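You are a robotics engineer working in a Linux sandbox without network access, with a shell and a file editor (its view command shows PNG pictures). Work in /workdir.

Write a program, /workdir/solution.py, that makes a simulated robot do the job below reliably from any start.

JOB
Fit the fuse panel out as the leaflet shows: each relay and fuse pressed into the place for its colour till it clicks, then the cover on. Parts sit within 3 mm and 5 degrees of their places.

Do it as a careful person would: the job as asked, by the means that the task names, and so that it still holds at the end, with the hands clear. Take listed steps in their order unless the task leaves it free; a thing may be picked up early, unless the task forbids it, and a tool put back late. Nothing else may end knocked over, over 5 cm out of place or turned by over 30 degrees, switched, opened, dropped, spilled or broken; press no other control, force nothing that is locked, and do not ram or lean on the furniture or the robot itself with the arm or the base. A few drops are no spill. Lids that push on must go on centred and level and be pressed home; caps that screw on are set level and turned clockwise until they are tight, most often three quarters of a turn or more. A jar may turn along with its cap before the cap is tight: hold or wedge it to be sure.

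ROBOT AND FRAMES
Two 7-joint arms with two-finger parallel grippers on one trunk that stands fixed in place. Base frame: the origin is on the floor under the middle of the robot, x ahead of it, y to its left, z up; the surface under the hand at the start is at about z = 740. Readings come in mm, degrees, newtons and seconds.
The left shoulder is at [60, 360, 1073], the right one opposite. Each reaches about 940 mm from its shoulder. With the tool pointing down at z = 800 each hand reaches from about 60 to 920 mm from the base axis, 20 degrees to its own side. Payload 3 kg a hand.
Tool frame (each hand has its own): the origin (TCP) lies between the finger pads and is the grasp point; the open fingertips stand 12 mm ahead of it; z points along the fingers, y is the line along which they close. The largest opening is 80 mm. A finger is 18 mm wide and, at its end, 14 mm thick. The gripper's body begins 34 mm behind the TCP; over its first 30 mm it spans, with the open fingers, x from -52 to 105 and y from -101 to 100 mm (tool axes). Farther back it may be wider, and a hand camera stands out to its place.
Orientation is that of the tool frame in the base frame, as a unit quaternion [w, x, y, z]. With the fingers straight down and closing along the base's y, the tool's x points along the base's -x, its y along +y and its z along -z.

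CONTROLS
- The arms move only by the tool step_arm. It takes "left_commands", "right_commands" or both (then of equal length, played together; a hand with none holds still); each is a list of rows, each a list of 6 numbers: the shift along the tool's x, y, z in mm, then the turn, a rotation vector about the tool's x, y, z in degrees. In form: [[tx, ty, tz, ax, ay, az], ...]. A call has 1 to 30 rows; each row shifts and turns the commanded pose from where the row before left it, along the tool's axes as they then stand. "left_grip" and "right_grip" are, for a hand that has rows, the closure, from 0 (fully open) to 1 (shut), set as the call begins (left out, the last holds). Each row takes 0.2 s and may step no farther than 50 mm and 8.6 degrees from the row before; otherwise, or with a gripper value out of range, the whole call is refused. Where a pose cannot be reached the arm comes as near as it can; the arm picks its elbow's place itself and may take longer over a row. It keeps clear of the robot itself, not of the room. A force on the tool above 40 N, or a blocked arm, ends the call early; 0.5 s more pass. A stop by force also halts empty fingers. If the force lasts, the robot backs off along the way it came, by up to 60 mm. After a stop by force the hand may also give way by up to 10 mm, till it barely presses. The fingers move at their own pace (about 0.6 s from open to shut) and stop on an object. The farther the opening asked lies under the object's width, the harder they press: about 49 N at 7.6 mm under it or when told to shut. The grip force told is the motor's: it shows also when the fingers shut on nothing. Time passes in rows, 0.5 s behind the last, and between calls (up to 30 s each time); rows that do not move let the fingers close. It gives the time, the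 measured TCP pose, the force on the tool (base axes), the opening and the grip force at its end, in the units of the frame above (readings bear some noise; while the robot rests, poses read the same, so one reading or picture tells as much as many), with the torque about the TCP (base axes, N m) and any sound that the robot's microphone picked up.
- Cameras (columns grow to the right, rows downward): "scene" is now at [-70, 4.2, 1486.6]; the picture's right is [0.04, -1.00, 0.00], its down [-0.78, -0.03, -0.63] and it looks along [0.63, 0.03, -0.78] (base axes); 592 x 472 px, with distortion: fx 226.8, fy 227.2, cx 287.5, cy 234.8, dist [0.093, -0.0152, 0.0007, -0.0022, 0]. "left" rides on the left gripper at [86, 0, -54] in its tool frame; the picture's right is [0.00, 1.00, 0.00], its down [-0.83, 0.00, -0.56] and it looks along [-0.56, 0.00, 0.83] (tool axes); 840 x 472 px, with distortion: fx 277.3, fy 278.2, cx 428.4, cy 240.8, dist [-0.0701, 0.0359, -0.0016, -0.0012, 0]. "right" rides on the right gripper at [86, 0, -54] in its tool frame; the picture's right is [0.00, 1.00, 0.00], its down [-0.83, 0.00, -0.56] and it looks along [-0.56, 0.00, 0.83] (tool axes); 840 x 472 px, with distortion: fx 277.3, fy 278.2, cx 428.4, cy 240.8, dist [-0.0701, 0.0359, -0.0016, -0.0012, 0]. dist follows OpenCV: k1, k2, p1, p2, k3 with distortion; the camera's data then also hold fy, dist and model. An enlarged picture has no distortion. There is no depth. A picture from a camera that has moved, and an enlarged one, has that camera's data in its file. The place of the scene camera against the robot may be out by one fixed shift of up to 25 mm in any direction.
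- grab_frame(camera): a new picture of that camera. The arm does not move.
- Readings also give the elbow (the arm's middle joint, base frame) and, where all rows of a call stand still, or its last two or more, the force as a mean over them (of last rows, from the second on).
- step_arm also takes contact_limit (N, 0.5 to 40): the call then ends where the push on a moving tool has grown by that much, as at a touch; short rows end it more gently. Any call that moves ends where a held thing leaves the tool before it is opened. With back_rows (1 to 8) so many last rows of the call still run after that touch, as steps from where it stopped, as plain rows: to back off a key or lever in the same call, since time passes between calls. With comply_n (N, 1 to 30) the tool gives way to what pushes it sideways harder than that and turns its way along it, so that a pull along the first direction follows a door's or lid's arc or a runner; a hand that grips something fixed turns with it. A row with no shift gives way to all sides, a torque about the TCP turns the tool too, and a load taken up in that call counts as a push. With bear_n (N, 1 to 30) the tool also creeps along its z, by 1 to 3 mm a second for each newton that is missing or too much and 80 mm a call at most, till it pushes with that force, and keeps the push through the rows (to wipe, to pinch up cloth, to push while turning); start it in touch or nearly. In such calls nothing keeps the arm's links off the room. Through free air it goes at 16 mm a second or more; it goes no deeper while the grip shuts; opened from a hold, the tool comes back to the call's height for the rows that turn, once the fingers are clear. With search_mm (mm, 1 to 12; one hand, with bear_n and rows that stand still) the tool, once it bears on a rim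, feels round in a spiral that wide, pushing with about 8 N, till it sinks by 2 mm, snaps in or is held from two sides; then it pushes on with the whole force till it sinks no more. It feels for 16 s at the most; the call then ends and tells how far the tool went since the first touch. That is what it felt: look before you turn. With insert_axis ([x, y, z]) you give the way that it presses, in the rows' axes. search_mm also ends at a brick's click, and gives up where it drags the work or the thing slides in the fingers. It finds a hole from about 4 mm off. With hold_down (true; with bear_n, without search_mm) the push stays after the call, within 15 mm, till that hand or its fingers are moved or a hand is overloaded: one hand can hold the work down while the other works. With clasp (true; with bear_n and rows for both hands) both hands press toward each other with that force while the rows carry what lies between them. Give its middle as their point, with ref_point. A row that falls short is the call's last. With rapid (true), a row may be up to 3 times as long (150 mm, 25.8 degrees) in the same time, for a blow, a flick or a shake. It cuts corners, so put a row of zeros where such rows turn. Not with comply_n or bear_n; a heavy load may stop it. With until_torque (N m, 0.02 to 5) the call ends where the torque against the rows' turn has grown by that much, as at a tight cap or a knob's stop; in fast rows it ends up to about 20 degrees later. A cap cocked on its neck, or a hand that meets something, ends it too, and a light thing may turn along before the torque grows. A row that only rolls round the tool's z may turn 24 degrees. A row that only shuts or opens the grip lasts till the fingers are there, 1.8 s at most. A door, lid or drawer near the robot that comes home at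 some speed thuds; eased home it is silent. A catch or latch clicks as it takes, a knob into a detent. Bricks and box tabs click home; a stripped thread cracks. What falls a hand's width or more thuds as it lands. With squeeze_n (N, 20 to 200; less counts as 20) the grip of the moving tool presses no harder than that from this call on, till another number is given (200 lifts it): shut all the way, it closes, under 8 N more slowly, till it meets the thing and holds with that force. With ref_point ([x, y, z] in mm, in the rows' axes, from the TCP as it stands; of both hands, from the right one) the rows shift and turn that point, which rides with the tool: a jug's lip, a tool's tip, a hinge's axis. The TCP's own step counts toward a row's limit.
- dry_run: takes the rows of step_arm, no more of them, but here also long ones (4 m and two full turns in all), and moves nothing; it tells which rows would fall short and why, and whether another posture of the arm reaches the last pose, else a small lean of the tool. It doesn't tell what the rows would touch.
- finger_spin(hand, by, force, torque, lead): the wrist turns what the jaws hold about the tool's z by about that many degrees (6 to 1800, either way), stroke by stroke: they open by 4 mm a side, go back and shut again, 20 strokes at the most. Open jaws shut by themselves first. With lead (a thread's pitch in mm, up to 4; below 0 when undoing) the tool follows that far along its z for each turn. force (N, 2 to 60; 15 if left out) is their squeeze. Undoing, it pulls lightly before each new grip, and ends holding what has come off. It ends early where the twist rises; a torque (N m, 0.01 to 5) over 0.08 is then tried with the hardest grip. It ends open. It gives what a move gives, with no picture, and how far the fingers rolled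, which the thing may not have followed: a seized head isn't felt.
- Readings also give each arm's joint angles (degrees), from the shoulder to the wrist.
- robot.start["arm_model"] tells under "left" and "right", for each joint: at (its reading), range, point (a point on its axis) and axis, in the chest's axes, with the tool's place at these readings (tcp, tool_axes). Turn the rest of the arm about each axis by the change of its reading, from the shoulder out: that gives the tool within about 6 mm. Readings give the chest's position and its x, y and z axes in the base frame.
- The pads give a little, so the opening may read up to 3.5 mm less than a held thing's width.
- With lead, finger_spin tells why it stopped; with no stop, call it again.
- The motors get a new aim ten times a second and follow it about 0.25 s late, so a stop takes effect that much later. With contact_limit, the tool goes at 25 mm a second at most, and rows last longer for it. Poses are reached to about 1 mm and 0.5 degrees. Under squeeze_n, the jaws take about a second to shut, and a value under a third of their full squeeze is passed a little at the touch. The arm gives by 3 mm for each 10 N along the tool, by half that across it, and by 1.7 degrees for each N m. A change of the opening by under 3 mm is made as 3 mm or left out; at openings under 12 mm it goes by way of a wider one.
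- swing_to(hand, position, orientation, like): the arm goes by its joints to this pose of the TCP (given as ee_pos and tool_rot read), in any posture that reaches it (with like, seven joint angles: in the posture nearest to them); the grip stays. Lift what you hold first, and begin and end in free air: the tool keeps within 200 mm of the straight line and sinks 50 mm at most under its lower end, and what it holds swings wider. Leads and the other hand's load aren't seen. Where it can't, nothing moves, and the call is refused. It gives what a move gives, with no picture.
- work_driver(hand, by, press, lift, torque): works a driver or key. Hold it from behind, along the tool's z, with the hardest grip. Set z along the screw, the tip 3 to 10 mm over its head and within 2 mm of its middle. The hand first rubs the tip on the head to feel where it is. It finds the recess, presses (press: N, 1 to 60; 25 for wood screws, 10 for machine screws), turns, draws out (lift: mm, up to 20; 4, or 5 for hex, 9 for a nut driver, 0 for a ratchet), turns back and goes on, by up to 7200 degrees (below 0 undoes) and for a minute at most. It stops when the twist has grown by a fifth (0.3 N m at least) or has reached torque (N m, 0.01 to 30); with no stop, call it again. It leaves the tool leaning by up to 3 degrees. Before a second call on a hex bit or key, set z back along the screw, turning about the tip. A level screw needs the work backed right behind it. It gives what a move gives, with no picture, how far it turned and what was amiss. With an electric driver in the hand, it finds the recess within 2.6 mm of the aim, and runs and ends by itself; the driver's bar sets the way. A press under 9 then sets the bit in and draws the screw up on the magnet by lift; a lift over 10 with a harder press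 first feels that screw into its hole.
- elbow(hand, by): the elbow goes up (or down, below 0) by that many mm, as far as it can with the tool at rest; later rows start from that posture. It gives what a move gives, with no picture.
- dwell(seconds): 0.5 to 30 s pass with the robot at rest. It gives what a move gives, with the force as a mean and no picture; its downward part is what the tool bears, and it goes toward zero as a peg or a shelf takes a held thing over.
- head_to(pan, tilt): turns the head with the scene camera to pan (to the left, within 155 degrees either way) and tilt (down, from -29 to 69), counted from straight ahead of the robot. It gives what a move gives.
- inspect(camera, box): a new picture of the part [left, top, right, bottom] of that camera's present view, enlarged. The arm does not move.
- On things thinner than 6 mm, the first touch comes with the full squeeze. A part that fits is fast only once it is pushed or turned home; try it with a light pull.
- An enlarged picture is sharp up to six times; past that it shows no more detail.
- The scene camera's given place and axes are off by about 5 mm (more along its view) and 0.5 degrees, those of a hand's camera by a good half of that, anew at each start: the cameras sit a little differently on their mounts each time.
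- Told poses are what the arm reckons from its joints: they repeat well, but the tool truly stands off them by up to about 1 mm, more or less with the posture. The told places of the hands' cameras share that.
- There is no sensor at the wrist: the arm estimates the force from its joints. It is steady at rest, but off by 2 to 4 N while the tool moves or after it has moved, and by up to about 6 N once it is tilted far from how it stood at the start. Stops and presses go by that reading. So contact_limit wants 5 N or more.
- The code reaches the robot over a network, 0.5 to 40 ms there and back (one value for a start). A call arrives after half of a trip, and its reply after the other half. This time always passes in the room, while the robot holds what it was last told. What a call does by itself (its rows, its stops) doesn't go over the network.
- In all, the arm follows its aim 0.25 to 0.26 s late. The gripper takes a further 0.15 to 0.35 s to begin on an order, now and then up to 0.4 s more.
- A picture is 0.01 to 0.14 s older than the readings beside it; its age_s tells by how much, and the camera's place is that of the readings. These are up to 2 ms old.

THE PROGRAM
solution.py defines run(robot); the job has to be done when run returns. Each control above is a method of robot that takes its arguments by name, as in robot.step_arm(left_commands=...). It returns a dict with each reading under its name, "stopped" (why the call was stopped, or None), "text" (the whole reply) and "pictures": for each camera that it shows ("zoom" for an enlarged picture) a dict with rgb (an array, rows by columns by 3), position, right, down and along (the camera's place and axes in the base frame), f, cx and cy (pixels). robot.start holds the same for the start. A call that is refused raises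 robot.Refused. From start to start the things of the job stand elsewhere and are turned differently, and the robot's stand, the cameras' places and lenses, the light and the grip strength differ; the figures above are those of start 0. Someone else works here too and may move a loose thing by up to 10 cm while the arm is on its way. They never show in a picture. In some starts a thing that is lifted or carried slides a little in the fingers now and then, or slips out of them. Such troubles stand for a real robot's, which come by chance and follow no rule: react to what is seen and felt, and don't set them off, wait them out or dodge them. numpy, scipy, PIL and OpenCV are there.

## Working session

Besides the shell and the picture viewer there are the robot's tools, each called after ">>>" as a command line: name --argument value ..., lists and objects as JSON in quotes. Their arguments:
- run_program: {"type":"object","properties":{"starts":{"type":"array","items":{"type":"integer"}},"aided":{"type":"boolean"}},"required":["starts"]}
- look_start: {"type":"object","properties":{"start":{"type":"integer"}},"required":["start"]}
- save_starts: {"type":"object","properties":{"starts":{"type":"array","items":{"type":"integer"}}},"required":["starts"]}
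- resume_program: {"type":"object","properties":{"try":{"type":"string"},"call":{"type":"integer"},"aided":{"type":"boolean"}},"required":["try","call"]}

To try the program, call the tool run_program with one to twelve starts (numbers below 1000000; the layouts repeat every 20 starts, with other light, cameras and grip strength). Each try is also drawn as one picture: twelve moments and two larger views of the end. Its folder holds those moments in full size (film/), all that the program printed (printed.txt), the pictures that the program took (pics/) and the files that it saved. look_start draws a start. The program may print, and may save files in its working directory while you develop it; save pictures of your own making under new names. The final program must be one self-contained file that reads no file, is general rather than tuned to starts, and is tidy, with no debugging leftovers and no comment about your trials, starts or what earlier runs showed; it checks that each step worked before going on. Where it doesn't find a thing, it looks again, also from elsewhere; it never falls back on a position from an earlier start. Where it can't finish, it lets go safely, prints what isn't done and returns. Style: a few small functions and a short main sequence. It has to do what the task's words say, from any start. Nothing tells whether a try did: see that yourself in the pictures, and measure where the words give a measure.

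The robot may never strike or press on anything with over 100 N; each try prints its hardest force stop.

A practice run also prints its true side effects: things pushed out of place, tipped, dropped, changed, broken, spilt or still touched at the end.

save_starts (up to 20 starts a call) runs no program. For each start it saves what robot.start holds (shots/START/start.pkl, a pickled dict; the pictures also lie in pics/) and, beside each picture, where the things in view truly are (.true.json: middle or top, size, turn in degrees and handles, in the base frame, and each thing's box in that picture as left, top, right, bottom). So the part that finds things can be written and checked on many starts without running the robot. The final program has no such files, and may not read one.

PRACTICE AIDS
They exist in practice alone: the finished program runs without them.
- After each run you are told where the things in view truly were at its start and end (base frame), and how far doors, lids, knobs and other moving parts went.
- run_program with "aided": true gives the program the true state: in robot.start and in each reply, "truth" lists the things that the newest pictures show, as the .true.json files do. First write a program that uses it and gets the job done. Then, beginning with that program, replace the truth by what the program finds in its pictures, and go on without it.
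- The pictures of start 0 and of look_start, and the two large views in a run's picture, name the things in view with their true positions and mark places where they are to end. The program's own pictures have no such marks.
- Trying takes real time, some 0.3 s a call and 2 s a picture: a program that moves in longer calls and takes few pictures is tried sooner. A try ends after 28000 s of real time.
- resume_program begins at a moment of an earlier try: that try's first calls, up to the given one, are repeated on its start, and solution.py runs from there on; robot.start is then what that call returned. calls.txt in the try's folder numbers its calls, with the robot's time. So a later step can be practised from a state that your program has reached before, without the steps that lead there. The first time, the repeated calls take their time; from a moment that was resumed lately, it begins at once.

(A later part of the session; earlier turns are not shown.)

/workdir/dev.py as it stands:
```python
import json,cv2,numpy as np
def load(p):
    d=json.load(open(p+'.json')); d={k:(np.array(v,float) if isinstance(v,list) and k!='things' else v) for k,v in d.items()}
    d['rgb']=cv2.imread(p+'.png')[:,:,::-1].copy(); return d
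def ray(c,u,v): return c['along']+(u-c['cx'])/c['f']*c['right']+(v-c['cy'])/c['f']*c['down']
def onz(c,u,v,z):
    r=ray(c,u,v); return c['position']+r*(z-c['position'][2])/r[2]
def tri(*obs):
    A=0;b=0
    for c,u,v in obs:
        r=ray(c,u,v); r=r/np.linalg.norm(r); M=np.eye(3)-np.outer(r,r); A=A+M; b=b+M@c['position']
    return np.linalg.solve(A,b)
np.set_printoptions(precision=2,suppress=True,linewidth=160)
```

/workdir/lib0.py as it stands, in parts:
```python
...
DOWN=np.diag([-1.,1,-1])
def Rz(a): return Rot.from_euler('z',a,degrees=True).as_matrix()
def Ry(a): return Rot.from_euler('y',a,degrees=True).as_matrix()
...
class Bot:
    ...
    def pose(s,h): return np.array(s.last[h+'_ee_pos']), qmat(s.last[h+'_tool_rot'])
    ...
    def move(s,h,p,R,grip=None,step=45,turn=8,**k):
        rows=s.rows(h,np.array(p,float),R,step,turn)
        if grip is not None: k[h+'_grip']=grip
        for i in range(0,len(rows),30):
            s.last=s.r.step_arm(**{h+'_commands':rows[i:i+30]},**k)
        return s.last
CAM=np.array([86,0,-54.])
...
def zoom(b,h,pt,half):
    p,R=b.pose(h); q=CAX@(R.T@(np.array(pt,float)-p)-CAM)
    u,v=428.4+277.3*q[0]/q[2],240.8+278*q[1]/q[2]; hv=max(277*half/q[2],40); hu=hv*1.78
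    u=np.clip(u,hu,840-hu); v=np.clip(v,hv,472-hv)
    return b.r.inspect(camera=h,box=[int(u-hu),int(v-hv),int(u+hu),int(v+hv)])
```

View /workdir/v/a.png

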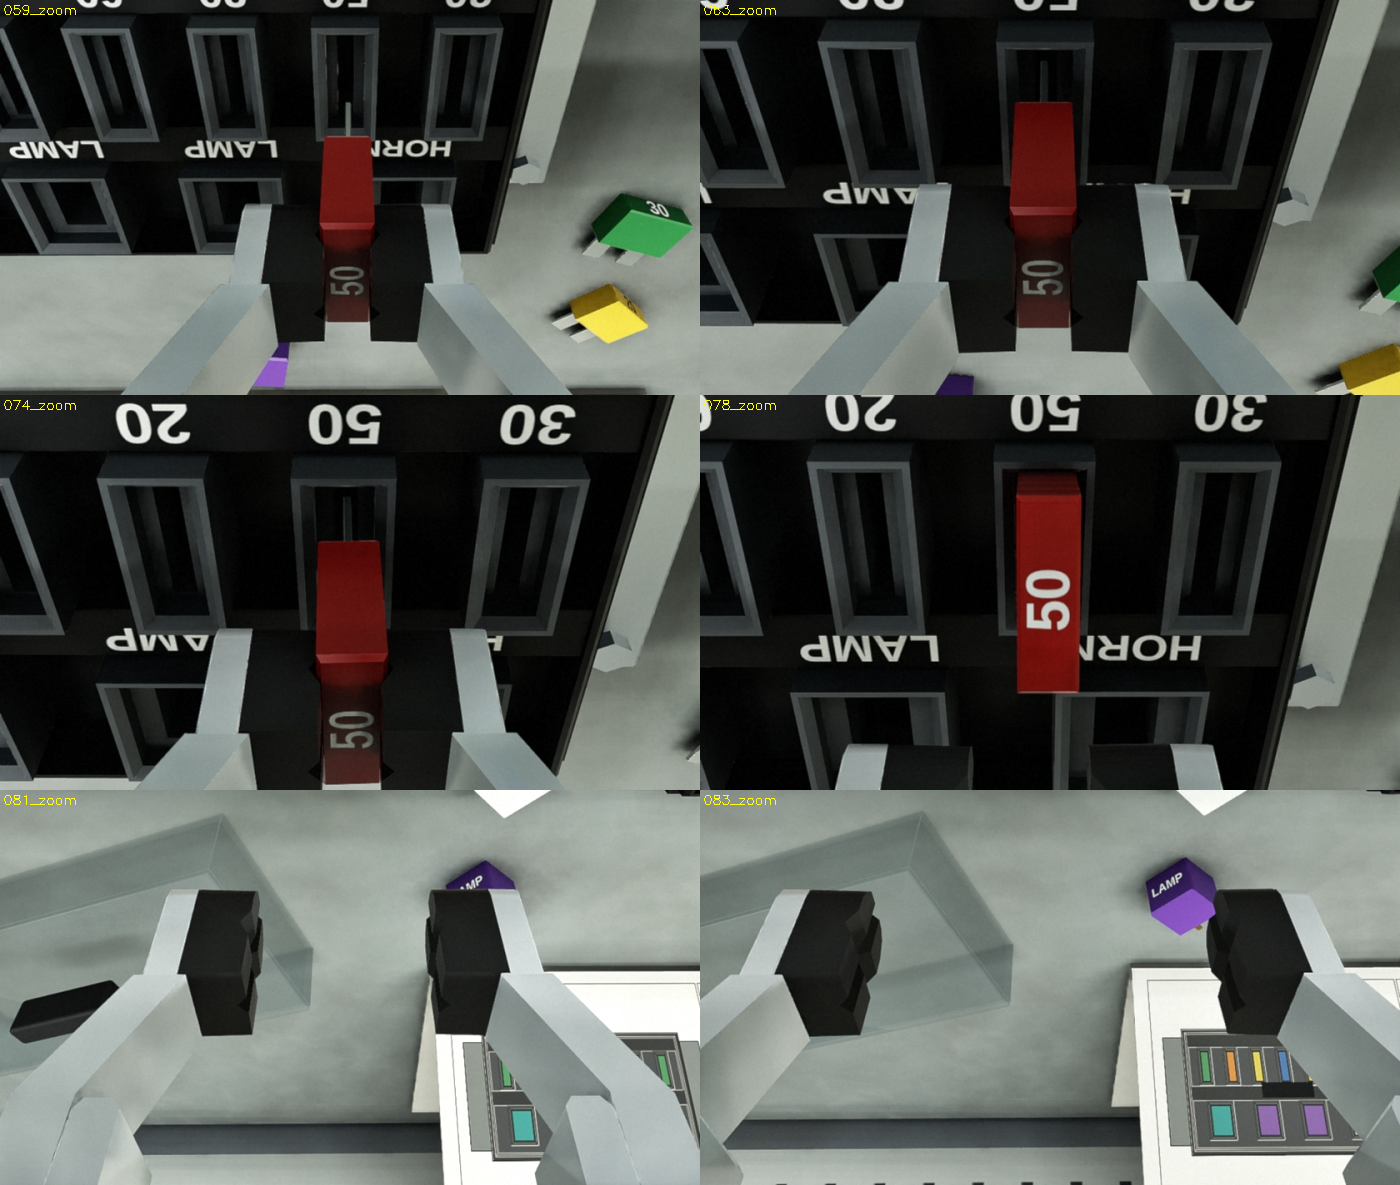

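```bash
cd /workdir; cat lib0.py > solution.py; cat >> solution.py <<'EOF'
import pickle
def run(robot):
    b=Bot(robot); D={}; T={}
    def keep(name,r,h):
        p=dict(r['pictures']['zoom']); p['tool']=b.pose(h); p['gap']=b.last[h+'_finger_gap']; p['q']=b.last[h+'_joint angles']; p['hand']=h
        p['png']=cv2.imencode('.png',p.pop('rgb'))[1]; D[name]=p
        for t in r.get('truth') or []:
            if isinstance(t,dict): T[(t['name'],tuple(t['centre']))]=t
    def truth(r):
        tr=r['truth']
        if isinstance(tr,dict): tr=tr['things']
        for t in tr: T[(t['name'],tuple(t['centre']))]=t
    truth(robot.start)
    th={k[0]:v for k,v in T.items()}
    f,rl=th['fuse strip']['centre'],th['relay strip']['centre']
    P=np.array([f[0]+10,f[1]-305,776.]) if (f[0]-565)%50==0 and (f[1]-5)%50==0 else np.array([rl[0]+40,rl[1]+285,776.])
    def cam(h,c,R,**k): b.move(h,np.array(c,float)-R@CAM,R,**k)
    for h,s in (('left',1),('right',-1)): cam(h,[450,270*s,1140],DOWN@Ry(22),grip=1-30/80)
    for h,s in (('left',1),('right',-1)):
        keep(h+'_f30',zoom(b,h,b.pose(h)[0],26),h)
        b.move(h,*b.pose(h),grip=0); b.move(h,*b.pose(h))
        keep(h+'_f80',zoom(b,h,b.pose(h)[0],40),h)
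        keep(h+'_near',robot.inspect(camera=h,box=[183,39,674,315]),h)
        cam(h,[570,270*s,1140],DOWN)
        keep(h+'_far',robot.inspect(camera=h,box=[183,39,674,315]),h)
        b.move(h,[400,400*s,1080],DOWN)
    r=robot.grab_frame(camera='scene'); truth(r)
    th={k[0]:v for k,v in T.items()}
    for h,s in (('left',1),('right',-1)):
        if h=='right':
            cam(h,[P[0]-20,P[1],1080],DOWN@Ry(-22))
            keep('leaflet',robot.inspect(camera=h,box=[183,39,674,315]),h)
        for i,(yaw,pitch,back) in enumerate([(0,0,60),(0,30,0),(70*s,0,60),(-70*s,0,60),(-120*s,25,0)]):
            R=Rz(yaw)@DOWN@Ry(pitch)
            cam(h,P+Rz(yaw)@np.array([-back,0,0])+[0,0,190],R)
            keep(f'{h}_p{i}',zoom(b,h,P,75),h)
        b.move(h,[500,200*s,1000],DOWN); b.move(h,[400,400*s,1080],DOWN)
    n=0
    for t in list(T.values()):
        c=np.array(t['centre'],float); h='left' if c[1]>0 else 'right'; s=1 if c[1]>0 else -1
        if t['name']=='fuse panel cover':
            b.move(h,[min(c[0]-40,740),c[1],950],DOWN); keep('cover',zoom(b,h,c,85),h)
        elif t['size'][0]<30 and c[2] not in (744,751):
            b.move(h,[c[0]+40,c[1],870],DOWN); keep(f'odd{n}',zoom(b,h,c,35),h); n+=1
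        else: continue
        b.move(h,[400,400*s,1080],DOWN)
    pickle.dump((D,list(T.values()),P),open('data.pkl','wb'))
    print(P,len(T),'leaflet' in th)
EOF
```

```text
(no output)
```

>>> run_program --starts '[3]' --aided true

```text
start 3: the program ran to its end; ended at 63 s after 51 calls; force stops 0; side effects: none; picture: runs/006_start3/film.png
truly, at the start (base frame, mm): fuse panel cover middle [758.0, -380.0, 768.0], turned 23.0 degrees; green blade fuse middle [798.0, 190.0, 744.0], turned -57.0 degrees; red blade fuse middle [740.0, 380.0, 744.0], turned 114.0 degrees; yellow blade fuse middle [731.0, 216.0, 744.0], turned -106.0 degrees; blue blade fuse middle [629.0, 493.0, 744.0], turned -96.0 degrees; yellow blade fuse middle [427.0, 308.0, 744.0], turned 57.0 degrees; orange blade fuse middle [753.0, 30.0, 744.0], turned -160.0 degrees; green blade fuse middle [589.0, 133.0, 748.0], turned 90.0 degrees; white plug-in relay middle [427.0, -414.0, 751.0], turned 23.0 degrees; purple plug-in relay middle [721.0, -156.0, 751.0], turned 10.0 degrees; purple plug-in relay middle [797.0, -228.0, 751.0], turned -158.0 degrees; teal plug-in relay middle [468.0, -303.0, 751.0], turned 3.0 degrees; relay strip middle [585.0, -285.0, 749.0], turned -90.0 degrees; fuse strip middle [615.0, 305.0, 749.0], turned -90.0 degrees
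truly, at the end (base frame, mm): fuse panel cover middle [758.0, -380.0, 768.0], turned 23.0 degrees; green blade fuse middle [798.0, 190.0, 744.0], turned -57.0 degrees; red blade fuse middle [740.0, 380.0, 744.0], turned 114.0 degrees; yellow blade fuse middle [731.0, 216.0, 744.0], turned -106.0 degrees; blue blade fuse middle [629.0, 493.0, 744.0], turned -96.0 degrees; yellow blade fuse middle [427.0, 308.0, 744.0], turned 57.0 degrees; orange blade fuse middle [753.0, 30.0, 744.0], turned -160.0 degrees; green blade fuse middle [589.0, 133.0, 748.0], turned 90.0 degrees; white plug-in relay middle [427.0, -414.0, 751.0], turned 23.0 degrees; purple plug-in relay middle [721.0, -156.0, 751.0], turned 10.0 degrees; purple plug-in relay middle [797.0, -228.0, 751.0], turned -158.0 degrees; teal plug-in relay middle [468.0, -303.0, 751.0], turned 3.0 degrees; relay strip middle [585.0, -285.0, 749.0], turned -90.0 degrees; fuse strip middle [615.0, 305.0, 749.0], turned -90.0 degrees
[625.   0. 776.] 15 False
```

```bash
cd /workdir; cat >> dev.py <<'EOF'
import pickle,glob
def data(s):
    f=sorted(glob.glob(f'/workdir/runs/*_start{s}/data.pkl'))[-1]
    D,T,P=pickle.load(open(f,'rb'))
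    for p in D.values(): p['rgb']=cv2.imdecode(p['png'],1)
    return D,T,P
def montage(ims,cols,w,out='/workdir/v/a.png',names=None):
    ims=[np.ascontiguousarray(cv2.resize(i if i.ndim==3 else np.dstack([i]*3),(w,int(i.shape[0]*w/i.shape[1])),interpolation=cv2.INTER_AREA)) for i in ims]
    for i,f in zip(ims,names or []): cv2.putText(i,str(f),(3,14),0,0.45,(255,255,0),1)
    h=max(i.shape[0] for i in ims)
    ims=[np.pad(i,((0,h-i.shape[0]),(0,0),(0,0))) for i in ims]
    while len(ims)%cols: ims.append(ims[0]*0)
    cv2.imwrite(out,np.vstack([np.hstack(ims[r:r+cols]) for r in range(0,len(ims),cols)])[:,:,::-1])
EOF
python3 -c "
from dev import *
D,T,P=data(3); k=['left_f30','left_f80','left_near','left_far','right_near','right_far','leaflet','left_p0','left_p1','left_p4','cover','odd0']
montage([D[x]['rgb'] for x in k],3,560,names=k)"
```

```text
(no output)
```

View /workdir/v/a.png

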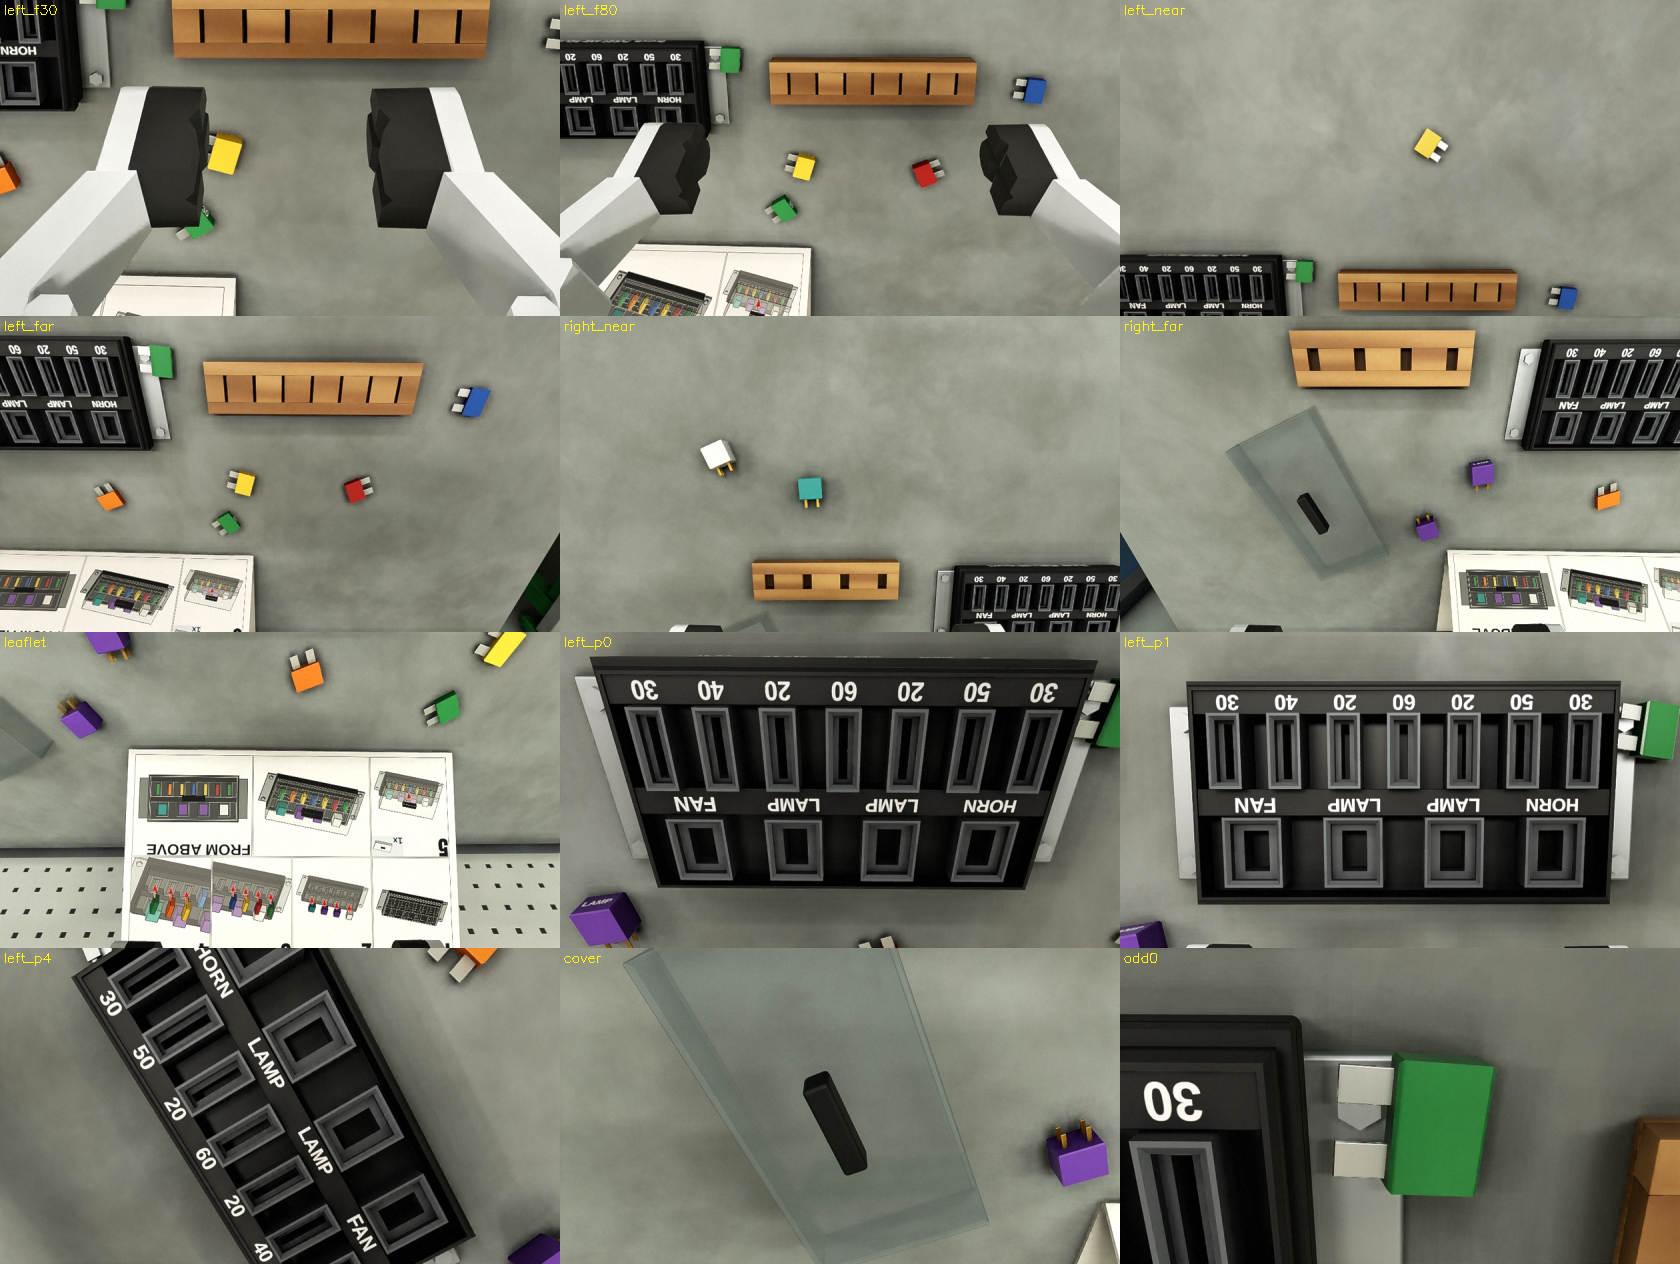

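>>> run_program --starts '[0,1,2,4,5,6,7,8,9,10,11,12]' --aided true

```text
start 0: the program ran to its end; ended at 57 s after 48 calls; force stops 0; side effects: none; picture: runs/007_start0/film.png
truly, at the start (base frame, mm): fuse panel cover middle [759.0, -443.0, 768.0], turned 110.0 degrees; green blade fuse middle [605.0, 437.0, 744.0], turned 82.0 degrees; red blade fuse middle [690.0, 359.0, 744.0], turned 98.0 degrees; yellow blade fuse middle [717.0, 124.0, 744.0], turned -47.0 degrees; blue blade fuse middle [415.0, 58.0, 744.0], turned 68.0 degrees; yellow blade fuse middle [652.0, 212.0, 744.0], turned -32.0 degrees; orange blade fuse middle [373.0, 132.0, 744.0], turned 0.0 degrees; green blade fuse middle [655.0, 123.0, 744.0], turned -20.0 degrees; white plug-in relay middle [626.0, -230.0, 751.0], turned -137.0 degrees; purple plug-in relay middle [722.0, -223.0, 751.0], turned 46.0 degrees; purple plug-in relay middle [734.0, -35.0, 751.0], turned -8.0 degrees; teal plug-in relay middle [461.0, -69.0, 751.0], turned -120.0 degrees; relay strip middle [535.0, -335.0, 749.0], turned -90.0 degrees; fuse strip middle [565.0, 255.0, 749.0], turned -90.0 degrees; leaflet middle [889.0, -38.0, 873.0], turned -90.0 degrees
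truly, at the end (base frame, mm): fuse panel cover middle [759.0, -443.0, 768.0], turned 110.0 degrees; green blade fuse middle [605.0, 437.0, 744.0], turned 82.0 degrees; red blade fuse middle [690.0, 359.0, 744.0], turned 98.0 degrees; yellow blade fuse middle [717.0, 124.0, 744.0], turned -47.0 degrees; blue blade fuse middle [415.0, 58.0, 744.0], turned 68.0 degrees; yellow blade fuse middle [652.0, 212.0, 744.0], turned -32.0 degrees; orange blade fuse middle [373.0, 132.0, 744.0], turned 0.0 degrees; green blade fuse middle [655.0, 123.0, 744.0], turned -20.0 degrees; white plug-in relay middle [626.0, -230.0, 751.0], turned -137.0 degrees; purple plug-in relay middle [722.0, -223.0, 751.0], turned 46.0 degrees; purple plug-in relay middle [734.0, -35.0, 751.0], turned -8.0 degrees; teal plug-in relay middle [461.0, -69.0, 751.0], turned -120.0 degrees; relay strip middle [535.0, -335.0, 749.0], turned -90.0 degrees; fuse strip middle [565.0, 255.0, 749.0], turned -90.0 degrees
[575. -50. 776.] 15 True

start 1: the program ran to its end; ended at 61 s after 48 calls; force stops 0; side effects: none; picture: runs/007_start1/film.png
truly, at the start (base frame, mm): fuse panel cover middle [687.0, -440.0, 768.0], turned -108.0 degrees; green blade fuse middle [702.0, 305.0, 744.0], turned -39.0 degrees; red blade fuse middle [437.0, 169.0, 744.0], turned -51.0 degrees; yellow blade fuse middle [686.0, 143.0, 744.0], turned -8.0 degrees; blue blade fuse middle [407.0, 231.0, 744.0], turned -11.0 degrees; yellow blade fuse middle [420.0, 40.0, 744.0], turned 86.0 degrees; orange blade fuse middle [362.0, 332.0, 744.0], turned -176.0 degrees; green blade fuse middle [724.0, 236.0, 744.0], turned 140.0 degrees; white plug-in relay middle [694.0, -174.0, 751.0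], turned 139.0 degrees; purple plug-in relay middle [444.0, -407.0, 751.0], turned -148.0 degrees; purple plug-in relay middle [736.0, -36.0, 751.0], turned 143.0 degrees; teal plug-in relay middle [458.0, -214.0, 751.0], turned 48.0 degrees; fuse strip middle [565.0, 305.0, 749.0], turned -90.0 degrees; relay strip middle [495.0, -270.0, 749.0], turned -109.0 degrees
truly, at the end (base frame, mm): fuse panel cover middle [687.0, -440.0, 768.0], turned -108.0 degrees; green blade fuse middle [702.0, 305.0, 744.0], turned -39.0 degrees; red blade fuse middle [437.0, 169.0, 744.0], turned -51.0 degrees; yellow blade fuse middle [686.0, 143.0, 744.0], turned -8.0 degrees; blue blade fuse middle [407.0, 231.0, 744.0], turned -11.0 degrees; yellow blade fuse middle [420.0, 40.0, 744.0], turned 86.0 degrees; orange blade fuse middle [362.0, 332.0, 744.0], turned -176.0 degrees; green blade fuse middle [724.0, 236.0, 744.0], turned 140.0 degrees; white plug-in relay middle [694.0, -174.0, 751.0], turned 139.0 degrees; purple plug-in relay middle [444.0, -407.0, 751.0], turned -148.0 degrees; purple plug-in relay middle [736.0, -36.0, 751.0], turned 143.0 degrees; teal plug-in relay middle [458.0, -214.0, 751.0], turned 48.0 degrees; relay strip middle [495.0, -270.0, 749.0], turned -109.0 degrees; fuse strip middle [565.0, 305.0, 749.0], turned -90.0 degrees
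[575.   0. 776.] 15 True

start 2: the program ran to its end; ended at 61 s after 48 calls; force stops 0; side effects: none; picture: runs/007_start2/film.png
truly, at the start (base frame, mm): fuse panel cover middle [914.0, -299.0, 768.0], turned 26.0 degrees; green blade fuse middle [787.0, -159.0, 744.0], turned 57.0 degrees; red blade fuse middle [768.0, 164.0, 744.0], turned -138.0 degrees; yellow blade fuse middle [552.0, 48.0, 744.0], turned -112.0 degrees; blue blade fuse middle [796.0, 35.0, 744.0], turned 152.0 degrees; yellow blade fuse middle [746.0, 354.0, 744.0], turned -127.0 degrees; orange blade fuse middle [585.0, 158.0, 744.0], turned -121.0 degrees; green blade fuse middle [744.0, 274.0, 744.0], turned -104.0 degrees; white plug-in relay middle [538.0, -377.0, 751.0], turned -153.0 degrees; purple plug-in relay middle [475.0, -200.0, 751.0], turned -51.0 degrees; purple plug-in relay middle [794.0, -458.0, 751.0], turned 53.0 degrees; teal plug-in relay middle [517.0, -69.0, 751.0], turned 59.0 degrees; relay strip middle [635.0, -335.0, 749.0], turned -90.0 degrees; fuse strip middle [665.0, 255.0, 749.0], turned -90.0 degrees
truly, at the end (base frame, mm): fuse panel cover middle [914.0, -299.0, 768.0], turned 26.0 degrees; green blade fuse middle [787.0, -159.0, 744.0], turned 57.0 degrees; red blade fuse middle [768.0, 164.0, 744.0], turned -138.0 degrees; yellow blade fuse middle [552.0, 48.0, 744.0], turned -112.0 degrees; blue blade fuse middle [796.0, 35.0, 744.0], turned 152.0 degrees; yellow blade fuse middle [746.0, 354.0, 744.0], turned -127.0 degrees; orange blade fuse middle [585.0, 158.0, 744.0], turned -121.0 degrees; green blade fuse middle [744.0, 274.0, 744.0], turned -104.0 degrees; white plug-in relay middle [538.0, -377.0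, 751.0], turned -153.0 degrees; purple plug-in relay middle [475.0, -200.0, 751.0], turned -51.0 degrees; purple plug-in relay middle [794.0, -458.0, 751.0], turned 53.0 degrees; teal plug-in relay middle [517.0, -69.0, 751.0], turned 59.0 degrees; relay strip middle [635.0, -335.0, 749.0], turned -90.0 degrees; fuse strip middle [665.0, 255.0, 749.0], turned -90.0 degrees
[675. -50. 776.] 15 False

start 4: the program ran to its end; ended at 61 s after 48 calls; force stops 0; side effects: none; picture: runs/007_start4/film.png
truly, at the start (base frame, mm): fuse panel cover middle [753.0, -242.0, 768.0], turned 92.0 degrees; green blade fuse middle [795.0, 211.0, 744.0], turned -59.0 degrees; red blade fuse middle [745.0, 288.0, 744.0], turned -160.0 degrees; yellow blade fuse middle [529.0, 476.0, 744.0], turned 97.0 degrees; blue blade fuse middle [684.0, 296.0, 744.0], turned -43.0 degrees; yellow blade fuse middle [756.0, 85.0, 744.0], turned -81.0 degrees; orange blade fuse middle [743.0, 386.0, 744.0], turned 79.0 degrees; green blade fuse middle [429.0, 224.0, 744.0], turned 100.0 degrees; white plug-in relay middle [481.0, -83.0, 751.0], turned 5.0 degrees; purple plug-in relay middle [762.0, -422.0, 751.0], turned 78.0 degrees; purple plug-in relay middle [475.0, -175.0, 751.0], turned 110.0 degrees; teal plug-in relay middle [579.0, -442.0, 751.0], turned 167.0 degrees; fuse strip middle [615.0, 305.0, 749.0], turned -90.0 degrees; relay strip middle [585.0, -285.0, 749.0], turned -90.0 degrees; leaflet middle [938.0, 28.0, 873.0], turned -89.0 degrees
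truly, at the end (base frame, mm): fuse panel cover middle [753.0, -242.0, 768.0], turned 92.0 degrees; green blade fuse middle [795.0, 211.0, 744.0], turned -59.0 degrees; red blade fuse middle [745.0, 288.0, 744.0], turned -160.0 degrees; yellow blade fuse middle [529.0, 476.0, 744.0], turned 97.0 degrees; blue blade fuse middle [684.0, 296.0, 744.0], turned -43.0 degrees; yellow blade fuse middle [756.0, 85.0, 744.0], turned -81.0 degrees; orange blade fuse middle [743.0, 386.0, 744.0], turned 79.0 degrees; green blade fuse middle [429.0, 224.0, 744.0], turned 100.0 degrees; white plug-in relay middle [481.0, -83.0, 751.0], turned 5.0 degrees; purple plug-in relay middle [762.0, -422.0, 751.0], turned 78.0 degrees; purple plug-in relay middle [475.0, -175.0, 751.0], turned 110.0 degrees; teal plug-in relay middle [579.0, -442.0, 751.0], turned 167.0 degrees; relay strip middle [585.0, -285.0, 749.0], turned -90.0 degrees; fuse strip middle [615.0, 305.0, 749.0], turned -90.0 degrees
[625.   0. 776.] 15 True

start 5: the program ran to its end; ended at 65 s after 51 calls; force stops 0; side effects: none; picture: runs/007_start5/film.png
truly, at the start (base frame, mm): fuse panel cover middle [865.0, -293.0, 768.0], turned 2.0 degrees; green blade fuse middle [651.0, 140.0, 748.0], turned 83.0 degrees; red blade fuse middle [886.0, 297.0, 744.0], turned 68.0 degrees; yellow blade fuse middle [723.0, 301.0, 744.0], turned 85.0 degrees; blue blade fuse middle [774.0, 128.0, 744.0], turned -111.0 degrees; yellow blade fuse middle [493.0, 138.0, 744.0], turned 51.0 degrees; orange blade fuse middle [732.0, 236.0, 744.0], turned -140.0 degrees; green blade fuse middle [581.0, 384.0, 744.0], turned -22.0 degrees; white plug-in relay middle [549.0, -182.0, 751.0],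 turned -9.0 degrees; purple plug-in relay middle [716.0, -312.0, 751.0], turned 115.0 degrees; purple plug-in relay middle [800.0, 12.0, 751.0], turned 69.0 degrees; teal plug-in relay middle [504.0, -8.0, 751.0], turned -140.0 degrees; relay strip middle [635.0, -285.0, 749.0], turned -90.0 degrees; fuse strip middle [665.0, 305.0, 749.0], turned -90.0 degrees
truly, at the end (base frame, mm): fuse panel cover middle [865.0, -293.0, 768.0], turned 2.0 degrees; green blade fuse middle [651.0, 140.0, 748.0], turned 83.0 degrees; red blade fuse middle [886.0, 297.0, 744.0], turned 68.0 degrees; yellow blade fuse middle [723.0, 301.0, 744.0], turned 85.0 degrees; blue blade fuse middle [774.0, 128.0, 744.0], turned -111.0 degrees; yellow blade fuse middle [493.0, 138.0, 744.0], turned 51.0 degrees; orange blade fuse middle [732.0, 236.0, 744.0], turned -140.0 degrees; green blade fuse middle [581.0, 384.0, 744.0], turned -22.0 degrees; white plug-in relay middle [549.0, -182.0, 751.0], turned -9.0 degrees; purple plug-in relay middle [716.0, -312.0, 751.0], turned 115.0 degrees; purple plug-in relay middle [800.0, 12.0, 751.0], turned 69.0 degrees; teal plug-in relay middle [504.0, -8.0, 751.0], turned -140.0 degrees; relay strip middle [635.0, -285.0, 749.0], turned -90.0 degrees; fuse strip middle [665.0, 305.0, 749.0], turned -90.0 degrees
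[675.   0. 776.] 15 False

start 6: the program ran to its end; ended at 64 s after 51 calls; force stops 0; side effects: none; picture: runs/007_start6/film.png
truly, at the start (base frame, mm): fuse panel cover middle [754.0, -289.0, 768.0], turned -88.0 degrees; green blade fuse middle [503.0, 77.0, 744.0], turned 110.0 degrees; red blade fuse middle [779.0, 99.0, 744.0], turned -37.0 degrees; yellow blade fuse middle [491.0, 256.0, 744.0], turned -110.0 degrees; blue blade fuse middle [608.0, 437.0, 744.0], turned -56.0 degrees; yellow blade fuse middle [718.0, 237.0, 744.0], turned 164.0 degrees; orange blade fuse middle [560.0, 227.0, 744.0], turned -37.0 degrees; green blade fuse middle [799.0, 316.0, 744.0], turned 7.0 degrees; white plug-in relay middle [664.0, -138.0, 754.0], turned -90.0 degrees; purple plug-in relay middle [558.0, -342.0, 751.0], turned -109.0 degrees; purple plug-in relay middle [804.0, -4.0, 751.0], turned 17.0 degrees; teal plug-in relay middle [618.0, -454.0, 751.0], turned 94.0 degrees; fuse strip middle [665.0, 305.0, 749.0], turned -90.0 degrees; relay strip middle [635.0, -285.0, 749.0], turned -90.0 degrees
truly, at the end (base frame, mm): fuse panel cover middle [754.0, -289.0, 768.0], turned -88.0 degrees; green blade fuse middle [503.0, 77.0, 744.0], turned 110.0 degrees; red blade fuse middle [779.0, 99.0, 744.0], turned -37.0 degrees; yellow blade fuse middle [491.0, 256.0, 744.0], turned -110.0 degrees; blue blade fuse middle [608.0, 437.0, 744.0], turned -56.0 degrees; yellow blade fuse middle [718.0, 237.0, 744.0], turned 164.0 degrees; orange blade fuse middle [560.0, 227.0, 744.0], turned -37.0 degrees; green blade fuse middle [799.0, 316.0, 744.0], turned 7.0 degrees; white plug-in relay middle [664.0, -138.0, 754.0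], turned -90.0 degrees; purple plug-in relay middle [558.0, -342.0, 751.0], turned -109.0 degrees; purple plug-in relay middle [804.0, -4.0, 751.0], turned 17.0 degrees; teal plug-in relay middle [618.0, -454.0, 751.0], turned 94.0 degrees; relay strip middle [635.0, -285.0, 749.0], turned -90.0 degrees; fuse strip middle [665.0, 305.0, 749.0], turned -90.0 degrees
[675.   0. 776.] 15 False

start 7: the program ran to its end; ended at 64 s after 51 calls; force stops 0; side effects: none; picture: runs/007_start7/film.png
truly, at the start (base frame, mm): fuse panel cover middle [780.0, -350.0, 768.0], turned 62.0 degrees; green blade fuse middle [757.0, 309.0, 744.0], turned 40.0 degrees; red blade fuse middle [478.0, 332.0, 744.0], turned 77.0 degrees; yellow blade fuse middle [540.0, 166.0, 744.0], turned -55.0 degrees; blue blade fuse middle [505.0, 26.0, 744.0], turned 135.0 degrees; yellow blade fuse middle [618.0, 84.0, 748.0], turned 84.0 degrees; orange blade fuse middle [703.0, 238.0, 744.0], turned 161.0 degrees; green blade fuse middle [762.0, 90.0, 744.0], turned 131.0 degrees; white plug-in relay middle [488.0, -31.0, 751.0], turned -82.0 degrees; purple plug-in relay middle [606.0, -514.0, 751.0], turned 36.0 degrees; purple plug-in relay middle [432.0, -211.0, 751.0], turned -105.0 degrees; teal plug-in relay middle [443.0, -142.0, 751.0], turned -177.0 degrees; relay strip middle [585.0, -335.0, 749.0], turned -90.0 degrees; fuse strip middle [615.0, 255.0, 749.0], turned -90.0 degrees; leaflet middle [908.0, 65.0, 873.0], turned -91.0 degrees
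truly, at the end (base frame, mm): fuse panel cover middle [780.0, -350.0, 768.0], turned 62.0 degrees; green blade fuse middle [757.0, 309.0, 744.0], turned 40.0 degrees; red blade fuse middle [478.0, 332.0, 744.0], turned 77.0 degrees; yellow blade fuse middle [540.0, 166.0, 744.0], turned -55.0 degrees; blue blade fuse middle [505.0, 26.0, 744.0], turned 135.0 degrees; yellow blade fuse middle [618.0, 84.0, 748.0], turned 84.0 degrees; orange blade fuse middle [703.0, 238.0, 744.0], turned 161.0 degrees; green blade fuse middle [762.0, 90.0, 744.0], turned 131.0 degrees; white plug-in relay middle [488.0, -31.0, 751.0], turned -82.0 degrees; purple plug-in relay middle [606.0, -514.0, 751.0], turned 36.0 degrees; purple plug-in relay middle [432.0, -211.0, 751.0], turned -105.0 degrees; teal plug-in relay middle [443.0, -142.0, 751.0], turned -177.0 degrees; relay strip middle [585.0, -335.0, 749.0], turned -90.0 degrees; fuse strip middle [615.0, 255.0, 749.0], turned -90.0 degrees
[625. -50. 776.] 15 True

start 8: the program ran to its end; ended at 58 s after 48 calls; force stops 0; side effects: none; picture: runs/007_start8/film.png
truly, at the start (base frame, mm): fuse panel cover middle [758.0, -266.0, 768.0], turned -108.0 degrees; green blade fuse middle [529.0, 437.0, 744.0], turned 62.0 degrees; red blade fuse middle [714.0, 249.0, 744.0], turned 32.0 degrees; yellow blade fuse middle [697.0, 349.0, 744.0], turned 180.0 degrees; blue blade fuse middle [751.0, 164.0, 744.0], turned -135.0 degrees; yellow blade fuse middle [527.0, 161.0, 744.0], turned 72.0 degrees; orange blade fuse middle [433.0, 244.0, 744.0], turned 161.0 degrees; green blade fuse middle [459.0, 445.0, 744.0], turned 38.0 degrees; white plug-in relay middle [474.0, -46.0, 751.0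], turned 98.0 degrees; purple plug-in relay middle [466.0, -252.0, 751.0], turned -88.0 degrees; purple plug-in relay middle [736.0, 89.0, 751.0], turned 98.0 degrees; teal plug-in relay middle [465.0, 118.0, 751.0], turned -84.0 degrees; relay strip middle [585.0, -185.0, 749.0], turned -90.0 degrees; fuse strip middle [578.0, 376.0, 749.0], turned -92.0 degrees; leaflet middle [896.0, 109.0, 873.0], turned -89.0 degrees
truly, at the end (base frame, mm): fuse panel cover middle [758.0, -266.0, 768.0], turned -108.0 degrees; green blade fuse middle [529.0, 437.0, 744.0], turned 62.0 degrees; red blade fuse middle [714.0, 249.0, 744.0], turned 32.0 degrees; yellow blade fuse middle [697.0, 349.0, 744.0], turned 180.0 degrees; blue blade fuse middle [751.0, 164.0, 744.0], turned -135.0 degrees; yellow blade fuse middle [527.0, 161.0, 744.0], turned 72.0 degrees; orange blade fuse middle [433.0, 244.0, 744.0], turned 161.0 degrees; green blade fuse middle [459.0, 445.0, 744.0], turned 38.0 degrees; white plug-in relay middle [474.0, -46.0, 751.0], turned 98.0 degrees; purple plug-in relay middle [466.0, -252.0, 751.0], turned -88.0 degrees; purple plug-in relay middle [736.0, 89.0, 751.0], turned 98.0 degrees; teal plug-in relay middle [465.0, 118.0, 751.0], turned -84.0 degrees; fuse strip middle [578.0, 376.0, 749.0], turned -92.0 degrees; relay strip middle [585.0, -185.0, 749.0], turned -90.0 degrees
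[625. 100. 776.] 15 True

start 9: the program ran to its end; ended at 64 s after 51 calls; force stops 0; side effects: none; picture: runs/007_start9/film.png
truly, at the start (base frame, mm): fuse panel cover middle [790.0, -266.0, 768.0], turned -28.0 degrees; green blade fuse middle [721.0, 217.0, 744.0], turned 68.0 degrees; red blade fuse middle [527.0, 57.0, 744.0], turned -19.0 degrees; yellow blade fuse middle [671.0, 315.0, 744.0], turned -175.0 degrees; blue blade fuse middle [548.0, 216.0, 744.0], turned 25.0 degrees; yellow blade fuse middle [722.0, 63.0, 744.0], turned -166.0 degrees; orange blade fuse middle [408.0, 117.0, 744.0], turned 1.0 degrees; green blade fuse middle [667.0, 538.0, 744.0], turned 54.0 degrees; white plug-in relay middle [677.0, -77.0, 757.0], turned -23.0 degrees; purple plug-in relay middle [396.0, -283.0, 751.0], turned 148.0 degrees; purple plug-in relay middle [656.0, -446.0, 751.0], turned -106.0 degrees; teal plug-in relay middle [524.0, -13.0, 751.0], turned 95.0 degrees; relay strip middle [585.0, -235.0, 749.0], turned -90.0 degrees; fuse strip middle [615.0, 355.0, 749.0], turned -90.0 degrees
truly, at the end (base frame, mm): fuse panel cover middle [790.0, -266.0, 768.0], turned -28.0 degrees; green blade fuse middle [721.0, 217.0, 744.0], turned 68.0 degrees; red blade fuse middle [527.0, 57.0, 744.0], turned -19.0 degrees; yellow blade fuse middle [671.0, 315.0, 744.0], turned -175.0 degrees; blue blade fuse middle [548.0, 216.0, 744.0], turned 25.0 degrees; yellow blade fuse middle [722.0, 63.0, 744.0], turned -166.0 degrees; orange blade fuse middle [408.0, 117.0, 744.0], turned 1.0 degrees; green blade fuse middle [667.0, 538.0, 744.0], turned 54.0 degrees; white plug-in relay middle [677.0, -77.0, 757.0], turned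 -23.0 degrees; purple plug-in relay middle [396.0, -283.0, 751.0], turned 148.0 degrees; purple plug-in relay middle [656.0, -446.0, 751.0], turned -106.0 degrees; teal plug-in relay middle [524.0, -13.0, 751.0], turned 95.0 degrees; fuse strip middle [615.0, 355.0, 749.0], turned -90.0 degrees; relay strip middle [585.0, -235.0, 749.0], turned -90.0 degrees
[625.  50. 776.] 15 True

start 10: the program ran to its end; ended at 63 s after 48 calls; force stops 0; side effects: none; picture: runs/007_start10/film.png
truly, at the start (base frame, mm): fuse panel cover middle [728.0, -285.0, 768.0], turned -42.0 degrees; green blade fuse middle [399.0, 116.0, 744.0], turned -42.0 degrees; red blade fuse middle [704.0, 166.0, 744.0], turned 127.0 degrees; yellow blade fuse middle [389.0, 249.0, 744.0], turned 139.0 degrees; blue blade fuse middle [713.0, 329.0, 744.0], turned -77.0 degrees; yellow blade fuse middle [554.0, 217.0, 744.0], turned -70.0 degrees; orange blade fuse middle [411.0, 384.0, 744.0], turned 28.0 degrees; green blade fuse middle [634.0, 228.0, 744.0], turned 111.0 degrees; white plug-in relay middle [436.0, -303.0, 751.0], turned -147.0 degrees; purple plug-in relay middle [374.0, -72.0, 751.0], turned -139.0 degrees; purple plug-in relay middle [712.0, -14.0, 751.0], turned -138.0 degrees; teal plug-in relay middle [447.0, 14.0, 751.0], turned 83.0 degrees; relay strip middle [535.0, -235.0, 749.0], turned -90.0 degrees; fuse strip middle [565.0, 355.0, 749.0], turned -90.0 degrees; leaflet middle [863.0, 80.0, 873.0], turned -90.0 degrees
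truly, at the end (base frame, mm): fuse panel cover middle [728.0, -285.0, 768.0], turned -42.0 degrees; green blade fuse middle [399.0, 116.0, 744.0], turned -42.0 degrees; red blade fuse middle [704.0, 166.0, 744.0], turned 127.0 degrees; yellow blade fuse middle [389.0, 249.0, 744.0], turned 139.0 degrees; blue blade fuse middle [713.0, 329.0, 744.0], turned -77.0 degrees; yellow blade fuse middle [554.0, 217.0, 744.0], turned -70.0 degrees; orange blade fuse middle [411.0, 384.0, 744.0], turned 28.0 degrees; green blade fuse middle [634.0, 228.0, 744.0], turned 111.0 degrees; white plug-in relay middle [436.0, -303.0, 751.0], turned -147.0 degrees; purple plug-in relay middle [374.0, -72.0, 751.0], turned -139.0 degrees; purple plug-in relay middle [712.0, -14.0, 751.0], turned -138.0 degrees; teal plug-in relay middle [447.0, 14.0, 751.0], turned 83.0 degrees; fuse strip middle [565.0, 355.0, 749.0], turned -90.0 degrees; relay strip middle [535.0, -235.0, 749.0], turned -90.0 degrees
[575.  50. 776.] 15 True

start 11: the program ran to its end; ended at 67 s after 51 calls; force stops 0; side effects: none; picture: runs/007_start11/film.png
truly, at the start (base frame, mm): fuse panel cover middle [664.0, -377.0, 768.0], turned -91.0 degrees; green blade fuse middle [616.0, 128.0, 744.0], turned -174.0 degrees; red blade fuse middle [689.0, 137.0, 744.0], turned 106.0 degrees; yellow blade fuse middle [425.0, 78.0, 744.0], turned -88.0 degrees; blue blade fuse middle [337.0, 142.0, 744.0], turned -143.0 degrees; yellow blade fuse middle [375.0, -16.0, 744.0], turned -79.0 degrees; orange blade fuse middle [690.0, 287.0, 744.0], turned -152.0 degrees; green blade fuse middle [687.0, 229.0, 744.0], turned -160.0 degrees; white plug-in relay middle [446.0, 4.0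, 751.0], turned 4.0 degrees; purple plug-in relay middle [450.0, -144.0, 751.0], turned 180.0 degrees; purple plug-in relay middle [541.0, -192.0, 754.0], turned -72.0 degrees; teal plug-in relay middle [696.0, -104.0, 751.0], turned -16.0 degrees; fuse strip middle [565.0, 255.0, 749.0], turned -90.0 degrees; relay strip middle [535.0, -335.0, 749.0], turned -90.0 degrees
truly, at the end (base frame, mm): fuse panel cover middle [664.0, -377.0, 768.0], turned -91.0 degrees; green blade fuse middle [616.0, 128.0, 744.0], turned -174.0 degrees; red blade fuse middle [689.0, 137.0, 744.0], turned 106.0 degrees; yellow blade fuse middle [425.0, 78.0, 744.0], turned -88.0 degrees; blue blade fuse middle [337.0, 142.0, 744.0], turned -143.0 degrees; yellow blade fuse middle [375.0, -16.0, 744.0], turned -79.0 degrees; orange blade fuse middle [690.0, 287.0, 744.0], turned -152.0 degrees; green blade fuse middle [687.0, 229.0, 744.0], turned -160.0 degrees; white plug-in relay middle [446.0, 4.0, 751.0], turned 4.0 degrees; purple plug-in relay middle [450.0, -144.0, 751.0], turned 180.0 degrees; purple plug-in relay middle [541.0, -192.0, 754.0], turned -72.0 degrees; teal plug-in relay middle [696.0, -104.0, 751.0], turned -16.0 degrees; relay strip middle [535.0, -335.0, 749.0], turned -90.0 degrees; fuse strip middle [565.0, 255.0, 749.0], turned -90.0 degrees
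[575. -50. 776.] 15 True

start 12: the program ran to its end; ended at 62 s after 48 calls; force stops 0; side effects: none; picture: runs/007_start12/film.png
truly, at the start (base frame, mm): fuse panel cover middle [739.0, -351.0, 768.0], turned -89.0 degrees; green blade fuse middle [693.0, 373.0, 744.0], turned -171.0 degrees; red blade fuse middle [711.0, 211.0, 744.0], turned -86.0 degrees; yellow blade fuse middle [423.0, 103.0, 744.0], turned -172.0 degrees; blue blade fuse middle [464.0, 47.0, 744.0], turned 81.0 degrees; yellow blade fuse middle [511.0, 367.0, 744.0], turned -43.0 degrees; orange blade fuse middle [428.0, 182.0, 744.0], turned 91.0 degrees; green blade fuse middle [674.0, 95.0, 744.0], turned 143.0 degrees; white plug-in relay middle [714.0, -103.0, 751.0], turned -89.0 degrees; purple plug-in relay middle [385.0, -333.0, 751.0], turned 56.0 degrees; purple plug-in relay middle [425.0, -84.0, 751.0], turned 48.0 degrees; teal plug-in relay middle [735.0, -205.0, 751.0], turned -175.0 degrees; relay strip middle [535.0, -335.0, 749.0], turned -90.0 degrees; fuse strip middle [554.0, 249.0, 749.0], turned -90.0 degrees; leaflet middle [894.0, -3.0, 873.0], turned -91.0 degrees
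truly, at the end (base frame, mm): fuse panel cover middle [739.0, -351.0, 768.0], turned -89.0 degrees; green blade fuse middle [693.0, 373.0, 744.0], turned -171.0 degrees; red blade fuse middle [711.0, 211.0, 744.0], turned -86.0 degrees; yellow blade fuse middle [423.0, 103.0, 744.0], turned -172.0 degrees; blue blade fuse middle [464.0, 47.0, 744.0], turned 81.0 degrees; yellow blade fuse middle [511.0, 367.0, 744.0], turned -43.0 degrees; orange blade fuse middle [428.0, 182.0, 744.0], turned 91.0 degrees; green blade fuse middle [674.0, 95.0, 744.0], turned 143.0 degrees; white plug-in relay middle [714.0, -103.0, 751.0], turned -89.0 degrees; purple plug-in relay middle [385.0, -333.0, 751.0], turned 56.0 degrees; purple plug-in relay middle [425.0, -84.0, 751.0], turned 48.0 degrees; teal plug-in relay middle [735.0, -205.0, 751.0], turned -175.0 degrees; relay strip middle [535.0, -335.0, 749.0], turned -90.0 degrees; fuse strip middle [554.0, 249.0, 749.0], turned -90.0 degrees
[575. -50. 776.] 15 True
```

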